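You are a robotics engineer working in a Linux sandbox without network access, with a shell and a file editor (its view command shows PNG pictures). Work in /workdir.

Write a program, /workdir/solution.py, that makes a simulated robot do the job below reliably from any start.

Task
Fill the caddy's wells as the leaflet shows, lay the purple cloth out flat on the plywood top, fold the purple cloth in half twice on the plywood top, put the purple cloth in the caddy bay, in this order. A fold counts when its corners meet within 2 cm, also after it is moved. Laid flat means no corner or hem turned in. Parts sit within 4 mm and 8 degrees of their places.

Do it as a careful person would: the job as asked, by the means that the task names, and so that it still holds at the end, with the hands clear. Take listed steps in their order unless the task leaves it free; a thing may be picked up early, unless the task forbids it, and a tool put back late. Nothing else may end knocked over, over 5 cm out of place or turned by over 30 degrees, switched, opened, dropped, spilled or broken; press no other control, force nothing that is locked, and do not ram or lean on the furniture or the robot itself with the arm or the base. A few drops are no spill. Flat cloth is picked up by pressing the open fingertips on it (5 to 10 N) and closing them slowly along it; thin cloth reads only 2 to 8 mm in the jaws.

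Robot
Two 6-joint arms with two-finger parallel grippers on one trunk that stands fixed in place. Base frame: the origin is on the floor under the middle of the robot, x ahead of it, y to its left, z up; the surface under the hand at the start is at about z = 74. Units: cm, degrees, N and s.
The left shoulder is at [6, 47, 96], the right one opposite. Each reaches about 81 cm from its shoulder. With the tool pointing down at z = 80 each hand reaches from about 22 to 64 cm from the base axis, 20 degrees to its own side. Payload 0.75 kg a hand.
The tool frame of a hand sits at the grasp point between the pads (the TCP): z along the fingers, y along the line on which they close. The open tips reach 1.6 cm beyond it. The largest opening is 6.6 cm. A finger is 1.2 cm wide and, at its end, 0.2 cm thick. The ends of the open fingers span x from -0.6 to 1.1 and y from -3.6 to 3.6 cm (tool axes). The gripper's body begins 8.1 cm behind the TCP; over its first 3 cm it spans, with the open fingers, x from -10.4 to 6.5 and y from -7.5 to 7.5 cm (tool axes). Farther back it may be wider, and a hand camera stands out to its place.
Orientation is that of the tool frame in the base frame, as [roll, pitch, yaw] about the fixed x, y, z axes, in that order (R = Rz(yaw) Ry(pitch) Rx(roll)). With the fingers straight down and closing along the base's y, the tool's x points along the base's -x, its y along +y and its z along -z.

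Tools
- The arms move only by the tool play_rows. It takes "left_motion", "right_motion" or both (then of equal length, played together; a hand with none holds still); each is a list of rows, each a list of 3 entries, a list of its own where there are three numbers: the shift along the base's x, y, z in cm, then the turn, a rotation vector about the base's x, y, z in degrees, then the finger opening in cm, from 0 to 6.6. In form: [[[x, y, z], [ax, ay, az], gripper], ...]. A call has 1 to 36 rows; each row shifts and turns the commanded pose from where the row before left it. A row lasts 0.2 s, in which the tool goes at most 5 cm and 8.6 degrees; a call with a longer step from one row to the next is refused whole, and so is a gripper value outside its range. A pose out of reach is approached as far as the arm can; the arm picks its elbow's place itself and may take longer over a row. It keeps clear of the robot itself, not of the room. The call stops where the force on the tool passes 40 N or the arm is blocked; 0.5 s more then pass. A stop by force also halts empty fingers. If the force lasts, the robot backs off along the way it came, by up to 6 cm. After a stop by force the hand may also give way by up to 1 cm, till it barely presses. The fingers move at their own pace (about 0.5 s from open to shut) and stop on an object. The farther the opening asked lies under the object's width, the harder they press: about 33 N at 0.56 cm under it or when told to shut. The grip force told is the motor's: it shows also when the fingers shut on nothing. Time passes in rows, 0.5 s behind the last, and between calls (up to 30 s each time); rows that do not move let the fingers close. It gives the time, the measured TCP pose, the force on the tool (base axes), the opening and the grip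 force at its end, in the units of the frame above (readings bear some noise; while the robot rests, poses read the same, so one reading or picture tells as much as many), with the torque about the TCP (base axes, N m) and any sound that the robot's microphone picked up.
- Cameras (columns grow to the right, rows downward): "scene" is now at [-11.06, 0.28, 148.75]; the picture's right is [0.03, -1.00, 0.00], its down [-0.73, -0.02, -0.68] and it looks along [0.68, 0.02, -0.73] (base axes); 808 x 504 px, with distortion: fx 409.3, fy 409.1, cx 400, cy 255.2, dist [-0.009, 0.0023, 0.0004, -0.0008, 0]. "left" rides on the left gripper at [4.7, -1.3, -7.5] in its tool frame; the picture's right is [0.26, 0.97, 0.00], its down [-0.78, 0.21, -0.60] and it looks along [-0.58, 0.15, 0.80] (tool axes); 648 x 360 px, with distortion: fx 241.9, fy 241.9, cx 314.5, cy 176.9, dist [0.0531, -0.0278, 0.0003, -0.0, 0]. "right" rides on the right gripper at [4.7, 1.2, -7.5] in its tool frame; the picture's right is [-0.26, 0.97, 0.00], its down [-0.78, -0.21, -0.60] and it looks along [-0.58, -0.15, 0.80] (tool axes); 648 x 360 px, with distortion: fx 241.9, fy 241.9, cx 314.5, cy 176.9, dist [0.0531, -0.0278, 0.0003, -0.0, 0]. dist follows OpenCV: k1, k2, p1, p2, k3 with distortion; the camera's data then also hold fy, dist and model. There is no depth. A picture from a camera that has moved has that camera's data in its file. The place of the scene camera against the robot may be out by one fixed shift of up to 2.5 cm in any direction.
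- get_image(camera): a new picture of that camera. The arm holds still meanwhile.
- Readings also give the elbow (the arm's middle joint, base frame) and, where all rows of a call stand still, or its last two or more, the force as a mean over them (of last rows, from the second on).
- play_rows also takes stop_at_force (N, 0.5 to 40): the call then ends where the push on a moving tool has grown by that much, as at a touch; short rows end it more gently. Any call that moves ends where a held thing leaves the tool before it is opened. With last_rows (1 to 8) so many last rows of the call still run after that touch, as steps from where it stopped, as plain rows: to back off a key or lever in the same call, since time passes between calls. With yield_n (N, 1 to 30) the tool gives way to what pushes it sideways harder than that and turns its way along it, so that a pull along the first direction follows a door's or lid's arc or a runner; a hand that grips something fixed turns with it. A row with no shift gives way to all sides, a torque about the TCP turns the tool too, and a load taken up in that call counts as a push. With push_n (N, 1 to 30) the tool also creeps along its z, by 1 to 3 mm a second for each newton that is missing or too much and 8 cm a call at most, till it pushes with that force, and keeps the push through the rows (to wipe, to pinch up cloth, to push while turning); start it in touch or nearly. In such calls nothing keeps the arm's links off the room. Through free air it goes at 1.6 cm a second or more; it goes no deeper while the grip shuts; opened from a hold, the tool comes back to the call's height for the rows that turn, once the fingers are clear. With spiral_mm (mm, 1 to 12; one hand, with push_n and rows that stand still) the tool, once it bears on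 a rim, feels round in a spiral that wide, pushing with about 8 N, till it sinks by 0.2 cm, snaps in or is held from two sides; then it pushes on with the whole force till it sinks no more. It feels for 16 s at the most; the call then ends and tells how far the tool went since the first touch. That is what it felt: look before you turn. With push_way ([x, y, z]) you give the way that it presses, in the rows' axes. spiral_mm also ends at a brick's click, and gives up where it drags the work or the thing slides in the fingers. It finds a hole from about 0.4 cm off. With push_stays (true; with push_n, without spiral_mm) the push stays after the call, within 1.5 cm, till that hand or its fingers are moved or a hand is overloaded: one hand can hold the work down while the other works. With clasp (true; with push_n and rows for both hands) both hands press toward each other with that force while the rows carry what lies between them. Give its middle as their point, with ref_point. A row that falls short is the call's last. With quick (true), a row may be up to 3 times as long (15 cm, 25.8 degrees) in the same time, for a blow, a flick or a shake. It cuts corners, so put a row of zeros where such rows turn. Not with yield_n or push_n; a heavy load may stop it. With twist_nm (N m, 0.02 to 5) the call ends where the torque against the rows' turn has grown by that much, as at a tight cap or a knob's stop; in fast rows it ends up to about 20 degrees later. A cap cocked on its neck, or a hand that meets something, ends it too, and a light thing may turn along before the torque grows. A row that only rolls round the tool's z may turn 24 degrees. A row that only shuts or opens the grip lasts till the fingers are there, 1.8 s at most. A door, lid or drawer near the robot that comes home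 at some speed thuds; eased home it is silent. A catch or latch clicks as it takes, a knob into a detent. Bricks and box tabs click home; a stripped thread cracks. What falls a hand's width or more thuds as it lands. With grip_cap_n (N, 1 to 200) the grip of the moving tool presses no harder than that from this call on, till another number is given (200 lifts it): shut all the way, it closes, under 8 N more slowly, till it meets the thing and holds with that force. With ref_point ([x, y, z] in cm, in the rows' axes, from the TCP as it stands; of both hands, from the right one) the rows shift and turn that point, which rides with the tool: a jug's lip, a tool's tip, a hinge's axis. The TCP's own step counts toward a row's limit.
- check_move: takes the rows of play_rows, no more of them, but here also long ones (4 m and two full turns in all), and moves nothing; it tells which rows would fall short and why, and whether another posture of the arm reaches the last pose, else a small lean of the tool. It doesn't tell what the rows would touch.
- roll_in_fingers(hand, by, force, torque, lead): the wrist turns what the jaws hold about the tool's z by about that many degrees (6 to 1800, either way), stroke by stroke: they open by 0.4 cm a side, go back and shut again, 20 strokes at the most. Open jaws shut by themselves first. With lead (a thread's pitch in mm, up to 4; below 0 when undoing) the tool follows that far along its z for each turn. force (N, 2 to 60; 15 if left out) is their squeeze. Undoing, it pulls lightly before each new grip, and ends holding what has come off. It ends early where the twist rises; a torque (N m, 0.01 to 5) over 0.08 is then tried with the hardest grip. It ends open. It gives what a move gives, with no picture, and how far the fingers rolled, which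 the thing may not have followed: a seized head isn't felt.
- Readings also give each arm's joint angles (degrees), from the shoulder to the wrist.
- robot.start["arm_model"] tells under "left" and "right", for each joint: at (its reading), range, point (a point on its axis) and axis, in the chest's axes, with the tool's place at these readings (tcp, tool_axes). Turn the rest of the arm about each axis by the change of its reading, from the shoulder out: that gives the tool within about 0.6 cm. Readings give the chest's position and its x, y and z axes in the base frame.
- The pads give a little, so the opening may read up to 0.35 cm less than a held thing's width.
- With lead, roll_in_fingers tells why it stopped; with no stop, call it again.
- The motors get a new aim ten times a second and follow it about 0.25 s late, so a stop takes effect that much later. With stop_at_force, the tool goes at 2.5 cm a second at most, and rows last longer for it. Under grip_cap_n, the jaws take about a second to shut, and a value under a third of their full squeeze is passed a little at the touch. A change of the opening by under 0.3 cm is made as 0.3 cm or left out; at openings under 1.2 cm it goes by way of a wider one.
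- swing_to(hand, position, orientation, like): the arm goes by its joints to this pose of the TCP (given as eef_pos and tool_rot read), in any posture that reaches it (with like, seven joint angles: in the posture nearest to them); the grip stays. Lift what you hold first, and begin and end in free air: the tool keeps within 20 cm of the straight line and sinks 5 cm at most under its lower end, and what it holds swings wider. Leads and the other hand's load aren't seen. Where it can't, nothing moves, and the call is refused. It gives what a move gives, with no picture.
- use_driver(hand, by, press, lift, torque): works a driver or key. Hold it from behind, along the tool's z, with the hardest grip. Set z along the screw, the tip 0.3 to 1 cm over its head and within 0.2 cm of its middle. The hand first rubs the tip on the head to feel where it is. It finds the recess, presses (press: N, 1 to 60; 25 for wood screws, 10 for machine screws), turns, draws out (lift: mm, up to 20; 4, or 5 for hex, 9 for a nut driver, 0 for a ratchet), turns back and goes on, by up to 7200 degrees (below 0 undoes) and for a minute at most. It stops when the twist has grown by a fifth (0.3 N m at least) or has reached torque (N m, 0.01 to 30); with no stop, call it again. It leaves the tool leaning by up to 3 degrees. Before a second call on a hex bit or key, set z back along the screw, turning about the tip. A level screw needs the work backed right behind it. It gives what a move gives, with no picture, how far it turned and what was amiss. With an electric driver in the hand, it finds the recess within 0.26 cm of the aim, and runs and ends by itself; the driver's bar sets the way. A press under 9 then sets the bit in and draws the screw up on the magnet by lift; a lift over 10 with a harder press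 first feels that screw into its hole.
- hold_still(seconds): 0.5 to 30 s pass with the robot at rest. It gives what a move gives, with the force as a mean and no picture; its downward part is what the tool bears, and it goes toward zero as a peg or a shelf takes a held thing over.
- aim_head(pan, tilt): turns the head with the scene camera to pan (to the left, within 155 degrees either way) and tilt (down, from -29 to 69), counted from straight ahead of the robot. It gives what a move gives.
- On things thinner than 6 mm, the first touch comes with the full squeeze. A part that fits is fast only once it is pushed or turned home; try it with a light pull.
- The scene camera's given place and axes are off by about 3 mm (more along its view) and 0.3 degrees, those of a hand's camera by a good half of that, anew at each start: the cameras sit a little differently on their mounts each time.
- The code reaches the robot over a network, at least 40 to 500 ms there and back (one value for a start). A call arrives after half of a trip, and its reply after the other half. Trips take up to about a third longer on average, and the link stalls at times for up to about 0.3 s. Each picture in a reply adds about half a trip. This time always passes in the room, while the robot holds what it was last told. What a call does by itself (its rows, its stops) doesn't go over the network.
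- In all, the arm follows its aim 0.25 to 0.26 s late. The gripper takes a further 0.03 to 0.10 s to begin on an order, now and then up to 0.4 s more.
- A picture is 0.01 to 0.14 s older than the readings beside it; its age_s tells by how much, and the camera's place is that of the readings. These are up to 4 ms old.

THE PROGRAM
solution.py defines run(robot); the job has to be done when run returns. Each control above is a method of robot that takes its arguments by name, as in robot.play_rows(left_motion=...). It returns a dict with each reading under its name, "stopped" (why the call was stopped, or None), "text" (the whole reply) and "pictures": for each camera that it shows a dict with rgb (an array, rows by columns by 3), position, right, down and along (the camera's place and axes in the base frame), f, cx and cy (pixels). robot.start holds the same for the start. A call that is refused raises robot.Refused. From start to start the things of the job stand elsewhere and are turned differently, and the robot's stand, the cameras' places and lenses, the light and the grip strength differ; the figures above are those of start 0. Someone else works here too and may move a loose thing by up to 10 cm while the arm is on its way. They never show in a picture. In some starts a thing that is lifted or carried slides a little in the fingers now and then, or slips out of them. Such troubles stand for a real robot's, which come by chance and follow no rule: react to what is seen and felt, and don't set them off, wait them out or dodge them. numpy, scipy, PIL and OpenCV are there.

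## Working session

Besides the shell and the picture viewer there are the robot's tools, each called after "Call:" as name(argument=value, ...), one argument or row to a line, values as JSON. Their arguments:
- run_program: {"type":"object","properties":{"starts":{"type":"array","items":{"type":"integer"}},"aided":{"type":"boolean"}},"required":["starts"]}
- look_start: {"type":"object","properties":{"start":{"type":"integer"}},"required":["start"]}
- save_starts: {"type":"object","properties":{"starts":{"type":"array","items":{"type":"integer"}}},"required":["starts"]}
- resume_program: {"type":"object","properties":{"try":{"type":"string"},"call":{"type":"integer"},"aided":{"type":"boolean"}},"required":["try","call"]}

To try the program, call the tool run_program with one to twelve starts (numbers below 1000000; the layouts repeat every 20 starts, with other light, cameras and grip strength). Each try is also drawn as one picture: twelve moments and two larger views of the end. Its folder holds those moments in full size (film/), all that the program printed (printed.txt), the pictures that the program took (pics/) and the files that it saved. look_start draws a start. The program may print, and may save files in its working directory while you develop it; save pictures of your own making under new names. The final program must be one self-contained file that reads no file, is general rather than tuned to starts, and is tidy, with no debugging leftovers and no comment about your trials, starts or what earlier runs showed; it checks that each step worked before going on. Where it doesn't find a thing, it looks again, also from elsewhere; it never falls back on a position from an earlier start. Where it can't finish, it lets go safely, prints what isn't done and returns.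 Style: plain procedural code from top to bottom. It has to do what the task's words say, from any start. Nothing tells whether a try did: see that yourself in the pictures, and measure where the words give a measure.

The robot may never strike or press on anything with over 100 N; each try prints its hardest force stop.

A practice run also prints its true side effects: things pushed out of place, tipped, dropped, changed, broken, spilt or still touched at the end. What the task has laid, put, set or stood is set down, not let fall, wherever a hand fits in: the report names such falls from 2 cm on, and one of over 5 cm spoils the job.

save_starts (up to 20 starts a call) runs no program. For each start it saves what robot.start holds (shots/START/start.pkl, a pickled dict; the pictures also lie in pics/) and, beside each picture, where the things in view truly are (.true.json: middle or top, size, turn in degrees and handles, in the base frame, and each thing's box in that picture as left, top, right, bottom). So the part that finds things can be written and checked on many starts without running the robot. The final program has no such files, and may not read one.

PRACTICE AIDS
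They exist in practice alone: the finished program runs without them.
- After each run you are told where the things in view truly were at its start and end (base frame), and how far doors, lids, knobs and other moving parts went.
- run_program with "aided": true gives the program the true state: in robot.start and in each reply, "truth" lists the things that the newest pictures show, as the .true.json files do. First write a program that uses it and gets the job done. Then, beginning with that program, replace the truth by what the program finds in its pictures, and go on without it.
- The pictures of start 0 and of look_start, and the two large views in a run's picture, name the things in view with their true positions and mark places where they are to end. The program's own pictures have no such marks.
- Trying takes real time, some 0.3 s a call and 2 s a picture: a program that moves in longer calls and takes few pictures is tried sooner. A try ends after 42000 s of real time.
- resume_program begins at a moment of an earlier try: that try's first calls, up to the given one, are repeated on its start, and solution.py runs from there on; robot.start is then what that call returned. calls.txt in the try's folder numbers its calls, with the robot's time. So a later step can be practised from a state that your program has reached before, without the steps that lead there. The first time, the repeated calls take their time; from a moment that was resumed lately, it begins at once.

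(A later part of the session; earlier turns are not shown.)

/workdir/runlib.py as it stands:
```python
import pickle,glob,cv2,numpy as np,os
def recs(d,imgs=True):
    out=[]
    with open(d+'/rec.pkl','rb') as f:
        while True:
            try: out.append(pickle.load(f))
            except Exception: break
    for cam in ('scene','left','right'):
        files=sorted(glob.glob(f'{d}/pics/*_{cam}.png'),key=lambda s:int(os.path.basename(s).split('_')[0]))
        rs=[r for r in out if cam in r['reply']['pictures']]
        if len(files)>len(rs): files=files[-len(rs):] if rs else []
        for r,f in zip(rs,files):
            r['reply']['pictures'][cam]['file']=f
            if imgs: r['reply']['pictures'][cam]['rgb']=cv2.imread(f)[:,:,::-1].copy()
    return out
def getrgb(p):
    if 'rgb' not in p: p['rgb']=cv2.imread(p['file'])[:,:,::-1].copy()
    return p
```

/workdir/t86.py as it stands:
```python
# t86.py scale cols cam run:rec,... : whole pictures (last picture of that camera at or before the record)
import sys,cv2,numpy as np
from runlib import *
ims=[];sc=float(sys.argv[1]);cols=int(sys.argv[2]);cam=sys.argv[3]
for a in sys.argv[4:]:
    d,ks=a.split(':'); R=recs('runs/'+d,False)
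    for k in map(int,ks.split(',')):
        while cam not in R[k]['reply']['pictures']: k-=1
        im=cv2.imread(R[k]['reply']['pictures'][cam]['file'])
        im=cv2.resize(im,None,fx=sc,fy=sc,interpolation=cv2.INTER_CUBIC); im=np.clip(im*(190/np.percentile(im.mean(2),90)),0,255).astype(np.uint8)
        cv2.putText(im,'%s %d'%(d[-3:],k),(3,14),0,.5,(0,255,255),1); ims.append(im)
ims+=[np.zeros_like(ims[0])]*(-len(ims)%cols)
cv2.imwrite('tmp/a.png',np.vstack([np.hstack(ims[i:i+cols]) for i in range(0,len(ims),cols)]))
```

```bash
cd /workdir; grep -E "GAUGE|UNFOLD|GAPS|SEE|STOPPED|gathered \[|carried|lay \[|SURVEY|easiest" runs/050_start155/log.txt | cut -c1-215; K=$(grep -E "\] SEE" runs/050_start155/log.txt | tail -16 | sed 's/^\[\([0-9]*\) .*/\1/' | paste -sd,); python3 t86.py 0.45 4 scene 050_start155:$K
```

```text
[3 733 4] SEE 0.96 40.93 0 open 0.98 top 75.1 [[62.1, 27.7, 74.1], [37.0, 13.2, 74.1], [22.2, 38.6, 74.1], [45.5, 47.2, 74.1]] sides [25.6, 29.0, 29.4, 24.8]
[32 786 94] SEE 0.98 41.3 0 open 1.0 top 74.8 [[64.9, 33.5, 74.1], [42.2, 15.1, 74.1], [23.7, 38.0, 74.1], [46.5, 56.4, 74.1]] sides [29.4, 29.2, 29.4, 29.3]
[46 816 126] SEE 0.92 41.01 0 open 0.99 top 74.8 [[50.8, 5.0, 74.1], [22.6, -0.6, 74.1], [16.4, 28.1, 74.1], [45.2, 33.9, 74.1]] sides [29.4, 28.8, 29.4, 29.4]
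[50 827 134] SURVEY [110.73, 103.45, 100.19, 115.74] [29.9, 29.46]
[50 827 134] GAPS survey [28.8, 29.4, 29.4, 29.4, 41.4, 41.2] [[50.8, 5.0, 74.1], [22.6, -0.6, 74.1], [16.4, 28.1, 74.1], [45.2, 33.9, 74.1]] top 74.8
[50 827 134] GAPS flat [28.8, 29.4, 29.4, 29.4, 41.4, 41.2] [[50.8, 5.0, 74.1], [22.6, -0.6, 74.1], [16.4, 28.1, 74.1], [45.2, 33.9, 74.1]] top 74.8
[59 858 194] gathered [([31.58, 30.14, 74.53], 0.7, [-2.8, 0.9, 14.9]), ([36.58, 4.13, 74.27], 0.22, [-5.8, -9.5, 12.2])]
[62 865 217] carried [([51.1, 31.5, 88.7], 0.22), ([50.9, 4.4, 88.2], 0.22)]
[63 869 230] carried [([28.7, 31.5, 75.0], 0.22), ([28.6, 4.5, 74.9], 0.22)]
[68 886 253] GAPS fold1 [0.4, 2.4, 28.3, 29.7, 29.7, 28.3] [[42.0, 3.3, 74.3], [41.7, 3.3, 74.1], [41.5, 33.0, 74.1], [39.7, 31.5, 74.3]] top 75.5
[77 909 290] GAPS shoved [0.3, 2.3, 28.3, 29.6, 29.6, 28.3] [[42.0, 32.6, 74.3], [41.8, 32.6, 74.1], [41.9, 62.2, 73.9], [40.1, 60.8, 74.2]] top 75.4
[84 924 319] GAPS shoved [0.3, 2.4, 28.2, 29.7, 29.7, 28.2] [[41.8, 32.9, 74.3], [41.6, 32.9, 74.1], [42.5, 62.6, 73.8], [40.7, 61.1, 74.2]] top 75.5
[84 924 320] easiest 2.0 (2.0, 75, 20)
[93 935 334] GAUGE 0.28 0.79
[93 935 334] GAPS gauge [0.2, 2.3, 28.1, 29.5, 29.5, 28.1] [[41.9, 33.1, 74.2], [41.7, 33.1, 74.1], [42.7, 62.6, 74.9], [40.9, 61.2, 74.4]] top 75.3
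[96 940 340] easiest 1.0 (1.0, 75, 10)
[107 958 380] carried [([37.1, 47.2, 84.9], 0.28)]
[109 962 392] carried [([36.7, 35.7, 77.8], 0.25)]
[116 970 410] GAPS fold2 [0.2, 2.1, 1.5, 2.0, 1.8, 1.6] [[41.7, 32.9, 74.3], [41.7, 33.0, 74.1], [41.8, 31.5, 75.4], [40.4, 33.0, 75.1]] top 75.9
[116 970 411] easiest 4.5 (4.499897760534548, 0, 0)
[123 988 462] GAPS turned [0.2, 2.0, 1.5, 1.8, 1.6, 1.5] [[38.2, 50.8, 74.3], [38.1, 50.7, 74.1], [39.4, 51.1, 75.3], [38.3, 49.5, 75.0]] top 76.0
[130 1005 518] GAPS turned [0.2, 2.0, 1.5, 1.7, 1.6, 1.6] [[27.1, 55.4, 74.3], [27.2, 55.4, 74.1], [26.8, 56.6, 75.3], [28.4, 55.5, 75.1]] top 76.0
[137 1020 553] GAPS shoved [0.2, 1.9, 1.5, 1.8, 1.6, 1.5] [[27.9, 61.1, 74.3], [28.0, 61.0, 74.1], [27.8, 62.3, 75.3], [29.2, 61.0, 75.0]] top 76.0
[137 1020 553] easiest -1.0 (-1.0, 75, -10)
[146 1032 565] GAUGE 0.39 0.1
[146 1032 565] GAPS gauge [0.1, 2.0, 1.3, 1.5, 1.5, 1.2] [[27.9, 61.2, 74.4], [28.0, 61.2, 74.3], [27.8, 62.5, 75.1], [29.2, 61.2, 74.6]] top 76.0
[149 1036 575] UNFOLD 1.1 1.08 0.25
[152 1040 585] UNFOLD 1.4 1.57 0.28
[155 1049 604] UNFOLD 1.7 1.67 0.31
[158 1053 611] UNFOLD 2.0 2.09 0.25
[161 1057 619] UNFOLD 2.3 2.36 0.25
[164 1061 626] UNFOLD 2.6 2.63 0.25
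[167 1065 633] UNFOLD 2.9 2.93 0.25
[170 1069 643] UNFOLD 3.2 3.21 0.22
[173 1073 651] UNFOLD 3.5 3.47 0.2
[176 1077 658] UNFOLD 3.8 3.78 0.2
[179 1081 666] UNFOLD 4.1 4.09 0.17
[179 1081 666] lay [1.0, 0.0] [47.0, 45.0] [12, 47, 9, 2]
[180 1089 681] carried [([64.3, 44.8, 75.4], 0.14)]
[184 1097 689] SEE 0.45 38.59 0 open 0.46 top 76.9 [[31.5, 45.0, 74.1], [39.2, 46.1, 74.2], [65.3, 45.9, 76.4], [42.6, 51.0, 74.6]] sides [12.6, 7.8, 26.2, 23.3]
[190 1114 711] SEE 0.48 36.74 0 open 0.5 top 77.4 [[36.0, 14.3, 74.1], [43.1, 15.2, 74.2], [67.8, 11.5, 76.3], [46.4, 19.8, 75.0]] sides [11.8, 7.2, 25.1, 23.0]
[196 1130 729] SEE 0.58 37.88 0 open 0.61 top 77.1 [[57.6, 53.2, 74.1], [63.4, 49.3, 74.2], [74.2, 22.5, 76.0], [78.1, 46.3, 75.0]] sides [21.6, 7.0, 29.0, 24.1]
[202 1147 749] SEE 0.59 37.76 1 open 0.61 top 76.8 [[27.6, 25.6, 74.1], [33.2, 23.0, 74.2], [49.6, -0.4, 76.2], [48.1, 23.6, 75.0]] sides [20.6, 6.2, 28.6, 24.1]
[208 1163 766] SEE 0.6 39.11 2 open 0.63 top 77.1 [[44.2, 51.9, 74.1], [51.6, 52.0, 74.2], [75.9, 36.7, 76.1], [65.4, 58.7, 75.0]] sides [22.3, 7.4, 28.8, 24.4]
[214 1180 786] SEE 0.6 38.57 3 open 0.62 top 76.8 [[28.9, 17.0, 74.1], [35.3, 16.8, 74.2], [59.5, 2.0, 76.3], [48.9, 23.3, 75.0]] sides [21.0, 6.4, 28.4, 23.8]
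[218 1190 798] gathered [([48.27, 21.04, 74.44], 0.22, [-8.3, 5.7, 11.0])]
[218 1190 798] lay [-1.0, 0.0] [47.0, 45.0] [4, 39, 17, 10]
[219 1198 812] carried [([30.2, 45.2, 74.6], 0.22)]
[223 1204 821] SEE 0.45 31.47 0 open 0.44 top 77.6 [[47.9, 39.6, 74.1], [45.3, 39.3, 75.1], [44.0, 38.7, 74.1], [27.7, 45.9, 74.9]] sides [21.2, 2.8, 1.7, 17.8]
[227 1213 833] gathered [([54.56, 40.37, 74.55], 0.9, [0.7, 1.1, 10.5])]
[227 1213 833] lay [1.0, 0.0] [47.0, 45.0] [12, 47, 9, 2]
[228 1220 850] carried [([64.7, 45.1, 74.6], 0.22)]
[232 1227 859] SEE 0.42 31.15 0 open 0.41 top 76.9 [[53.5, 41.4, 74.8], [60.1, 40.5, 74.1], [37.5, 54.1, 75.8], [37.6, 47.7, 75.0]] sides [17.1, 6.7, 26.4, 6.5]
[236 1237 874] gathered [([41.4, 53.72, 74.63], 0.25, [-1.9, 1.3, 11.9])]
[236 1237 874] lay [-1.0, 0.0] [47.0, 45.0] [4, 39, 17, 10]
[237 1244 893] carried [([29.6, 44.9, 74.8], 0.22)]
[241 1250 903] SEE 0.36 36.61 0 open 0.37 top 76.2 [[62.8, 42.0, 74.7], [52.0, 44.9, 74.3], [26.9, 43.5, 74.7], [46.3, 44.0, 74.3]] sides [16.6, 11.2, 25.1, 19.4]
[247 1267 930] SEE 0.34 35.94 0 open 0.36 top 76.2 [[68.6, 8.1, 74.7], [57.5, 6.9, 74.3], [34.1, -1.8, 74.6], [52.4, 4.7, 74.3]] sides [16.6, 11.2, 25.0, 19.4]
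[253 1283 962] SEE 0.35 34.89 1 open 0.37 top 76.7 [[58.0, 43.7, 74.8], [46.9, 42.9, 74.3], [26.3, 31.3, 75.6], [41.7, 41.0, 74.3]] sides [16.5, 11.1, 23.7, 18.2]
[259 1299 991] SEE 0.37 36.68 0 open 0.37 top 76.6 [[51.0, -3.9, 74.9], [46.6, 5.9, 74.3], [30.2, 24.8, 75.2], [43.4, 10.7, 74.3]] sides [16.5, 10.8, 25.0, 19.3]
[265 1316 1015] SEE 0.36 35.84 1 open 0.38 top 76.8 [[78.4, 45.2, 74.7], [67.9, 46.1, 74.4], [43.8, 37.8, 75.6], [62.1, 43.3, 74.3]] sides [16.4, 10.5, 25.5, 19.2]
[271 1332 1039] SEE 0.36 36.23 0 open 0.38 top 76.6 [[79.4, 22.1, 74.8], [68.9, 21.7, 74.4], [44.9, 12.4, 75.2], [63.3, 18.5, 74.3]] sides [16.5, 10.5, 25.8, 19.4]
[277 1348 1062] SEE 0.38 34.66 1 open 0.4 top 77.1 [[58.4, 47.3, 74.9], [47.5, 46.8, 74.4], [27.6, 33.8, 76.1], [44.1, 42.4, 74.6]] sides [15.1, 10.9, 23.8, 18.7]
[283 1364 1080] SEE 0.37 36.51 2 open 0.38 top 76.7 [[54.5, 1.5, 74.9], [50.0, 11.3, 74.3], [32.7, 29.5, 75.5], [45.4, 14.8, 74.3]] sides [16.1, 10.8, 25.1, 19.5]
[287 1384 1113] gathered [([57.33, 15.82, 74.5], 0.28, [-17.0, 12.3, 10.0])]
[287 1384 1113] lay [-1.0, 0.0] [47.0, 45.0] [4, 39, 17, 10]
[289 1394 1142] carried [([30.1, 45.2, 74.8], 0.25)]
```

View /workdir/tmp/a.png

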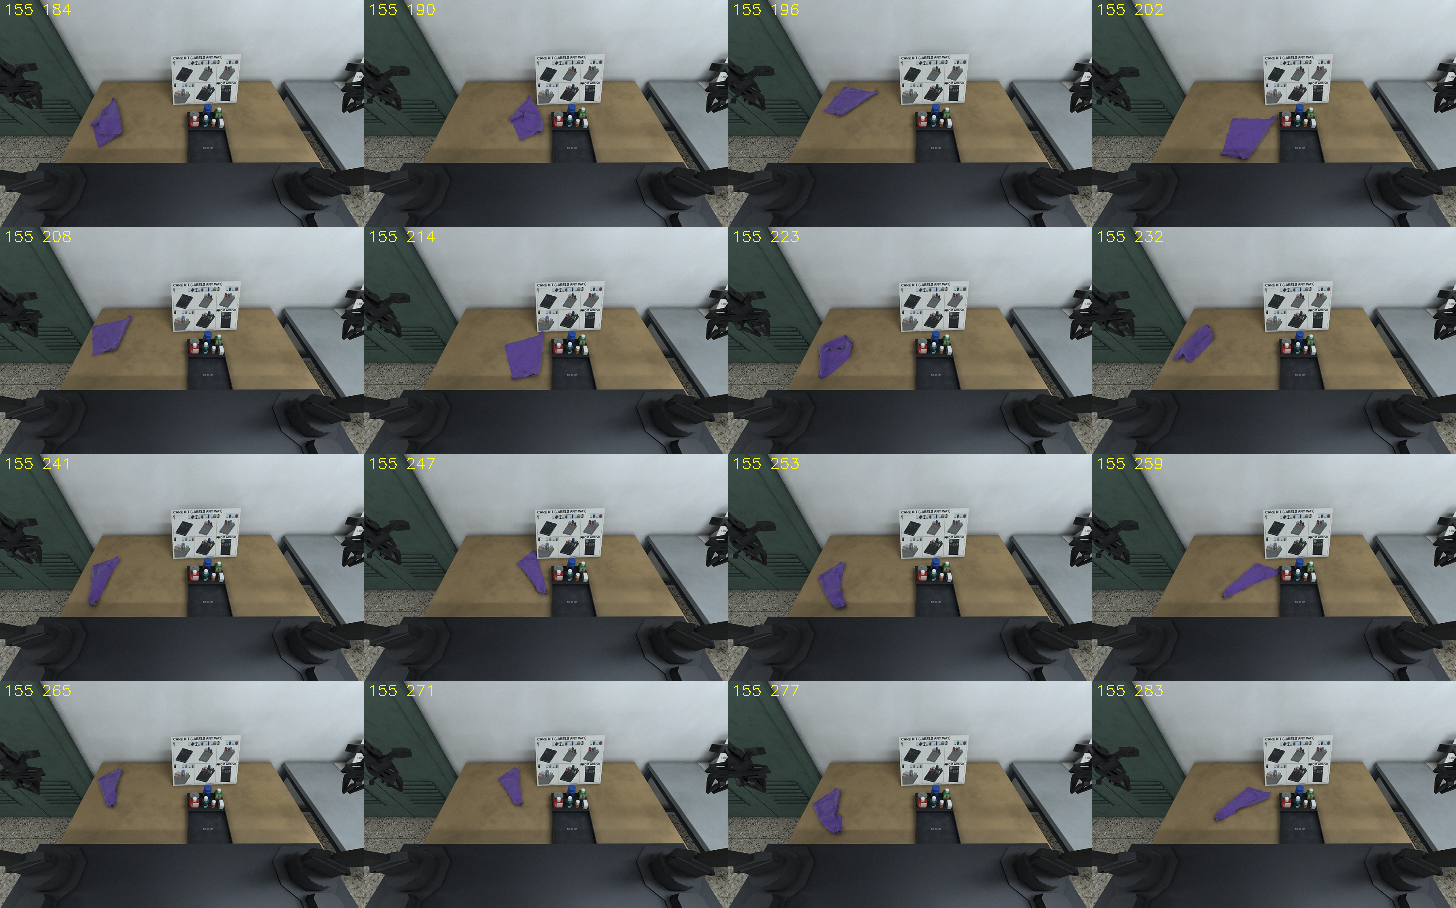

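```bash
cd /workdir && ls && cat src/ORDER && wc -l src/*.py
```

```text
__pycache__
capt.py
cv.py
dev0.py
devlib.py
exp_c1.py
exp_c2.py
exp_c3.py
exp_c4.py
exp_c5.py
exp_cal.py
exp_common.py
exp_common2.py
exp_common3.py
exp_common4.py
exp_common5.py
exp_d1.py
exp_f1.py
exp_f2.py
exp_f3.py
exp_f4.py
exp_f5.py
exp_f6.py
exp_f7.py
exp_f8.py
exp_fine.py
exp_g1.py
exp_g2.py
exp_i1.py
exp_k1.py
exp_k2.py
exp_k3.py
exp_k4.py
exp_k5.py
exp_k6.py
exp_k7.py
exp_k8.py
exp_m1.py
exp_p1.py
exp_q0.py
exp_q1.py
exp_q2.py
exp_q3.py
exp_r1.py
exp_scoop.py
exp_u1.py
exp_u2.py
exp_u3.py
exp_u4.py
fake.py
fake2.py
fake3.py
fake4.py
fake5.py
final.py
fv.py
jobat.py
jobs.py
kv.py
lib0.py
mk.sh
mkfinal.py
mkres.py
mont.py
pics
pm.py
pp.py
pv.py
replay.py
runlib.py
runs
rv.py
sc.py
shots
sm.py
solution.py
src
start0
t1.py
t10.py
t100.py
t101.py
t102.py
t103.py
t104.py
t105.py
t11.py
t12.py
t13.py
t14.py
t15.py
t16.py
t17.py
t18.py
t19.py
t2.py
t20.py
t21.py
t22.py
t23.py
t24.py
t25.py
t26.py
t27.py
t28.py
t29.py
t3.py
t30.py
t31.py
t32.py
t33.py
t34.py
t35.py
t36.py
t37.py
t38.py
t39.py
t4.py
t40.py
t41.py
t42.py
t43.py
t44.py
t45.py
t46.py
t47.py
t48.py
t49.py
t5.py
t50.py
t51.py
t52.py
t53.py
t54.py
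t55.py
t56.py
t57.py
t58.py
t6.py
t60.py
t61.py
t62.py
t63.py
t64.py
t7.py
t70.py
t71.py
t72.py
t73.py
t74.py
t75.py
t76.py
t8.py
t80.py
t81.py
t82.py
t83.py
t84.py
t85.py
t86.py
t87.py
t88.py
t89.py
t9.py
t90.py
t91.py
t92.py
t93.py
t94.py
t95.py
t96.py
t97.py
t98.py
t99.py
tcal.py
tmp
tv.py
txt.py
base camera colours caddy items room partsee motion calib grasp fill clothsee touch flatten fold packet main
   190 src/base.py
   159 src/caddy.py
    76 src/calib.py
   139 src/camera.py
   148 src/clothsee.py
    47 src/colours.py
   146 src/dev.py
   377 src/fill.py
   432 src/flatten.py
    89 src/fold.py
   140 src/grasp.py
   127 src/items.py
    73 src/main.py
   283 src/motion.py
   288 src/packet.py
   216 src/partsee.py
   151 src/room.py
   160 src/touch.py
  3241 total
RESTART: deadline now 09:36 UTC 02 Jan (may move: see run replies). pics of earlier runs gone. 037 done
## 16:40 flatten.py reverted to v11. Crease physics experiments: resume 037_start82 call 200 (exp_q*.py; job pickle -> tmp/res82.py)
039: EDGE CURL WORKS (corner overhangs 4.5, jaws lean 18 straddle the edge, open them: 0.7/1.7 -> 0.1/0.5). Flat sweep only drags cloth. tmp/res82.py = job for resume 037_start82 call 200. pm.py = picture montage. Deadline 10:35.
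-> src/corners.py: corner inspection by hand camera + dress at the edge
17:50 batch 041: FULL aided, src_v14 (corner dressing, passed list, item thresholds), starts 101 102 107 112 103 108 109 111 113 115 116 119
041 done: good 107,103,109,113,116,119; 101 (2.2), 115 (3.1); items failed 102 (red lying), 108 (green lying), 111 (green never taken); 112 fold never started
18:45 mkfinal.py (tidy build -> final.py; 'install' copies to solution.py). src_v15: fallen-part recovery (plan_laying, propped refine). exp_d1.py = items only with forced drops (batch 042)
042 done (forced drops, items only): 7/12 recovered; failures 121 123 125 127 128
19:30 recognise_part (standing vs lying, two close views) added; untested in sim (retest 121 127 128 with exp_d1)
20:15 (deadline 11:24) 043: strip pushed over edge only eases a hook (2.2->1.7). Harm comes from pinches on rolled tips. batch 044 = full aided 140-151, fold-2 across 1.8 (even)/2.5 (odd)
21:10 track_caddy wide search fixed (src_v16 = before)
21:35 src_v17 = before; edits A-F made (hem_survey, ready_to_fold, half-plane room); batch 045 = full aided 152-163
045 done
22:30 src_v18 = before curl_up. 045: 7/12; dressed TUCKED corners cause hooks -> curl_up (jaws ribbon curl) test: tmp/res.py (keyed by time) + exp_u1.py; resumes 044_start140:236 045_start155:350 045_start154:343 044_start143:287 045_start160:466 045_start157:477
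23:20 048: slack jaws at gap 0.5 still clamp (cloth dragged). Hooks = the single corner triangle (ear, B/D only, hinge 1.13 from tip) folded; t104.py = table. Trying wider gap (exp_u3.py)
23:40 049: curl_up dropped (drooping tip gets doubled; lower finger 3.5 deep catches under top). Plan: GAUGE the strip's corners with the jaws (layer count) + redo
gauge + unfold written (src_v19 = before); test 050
```

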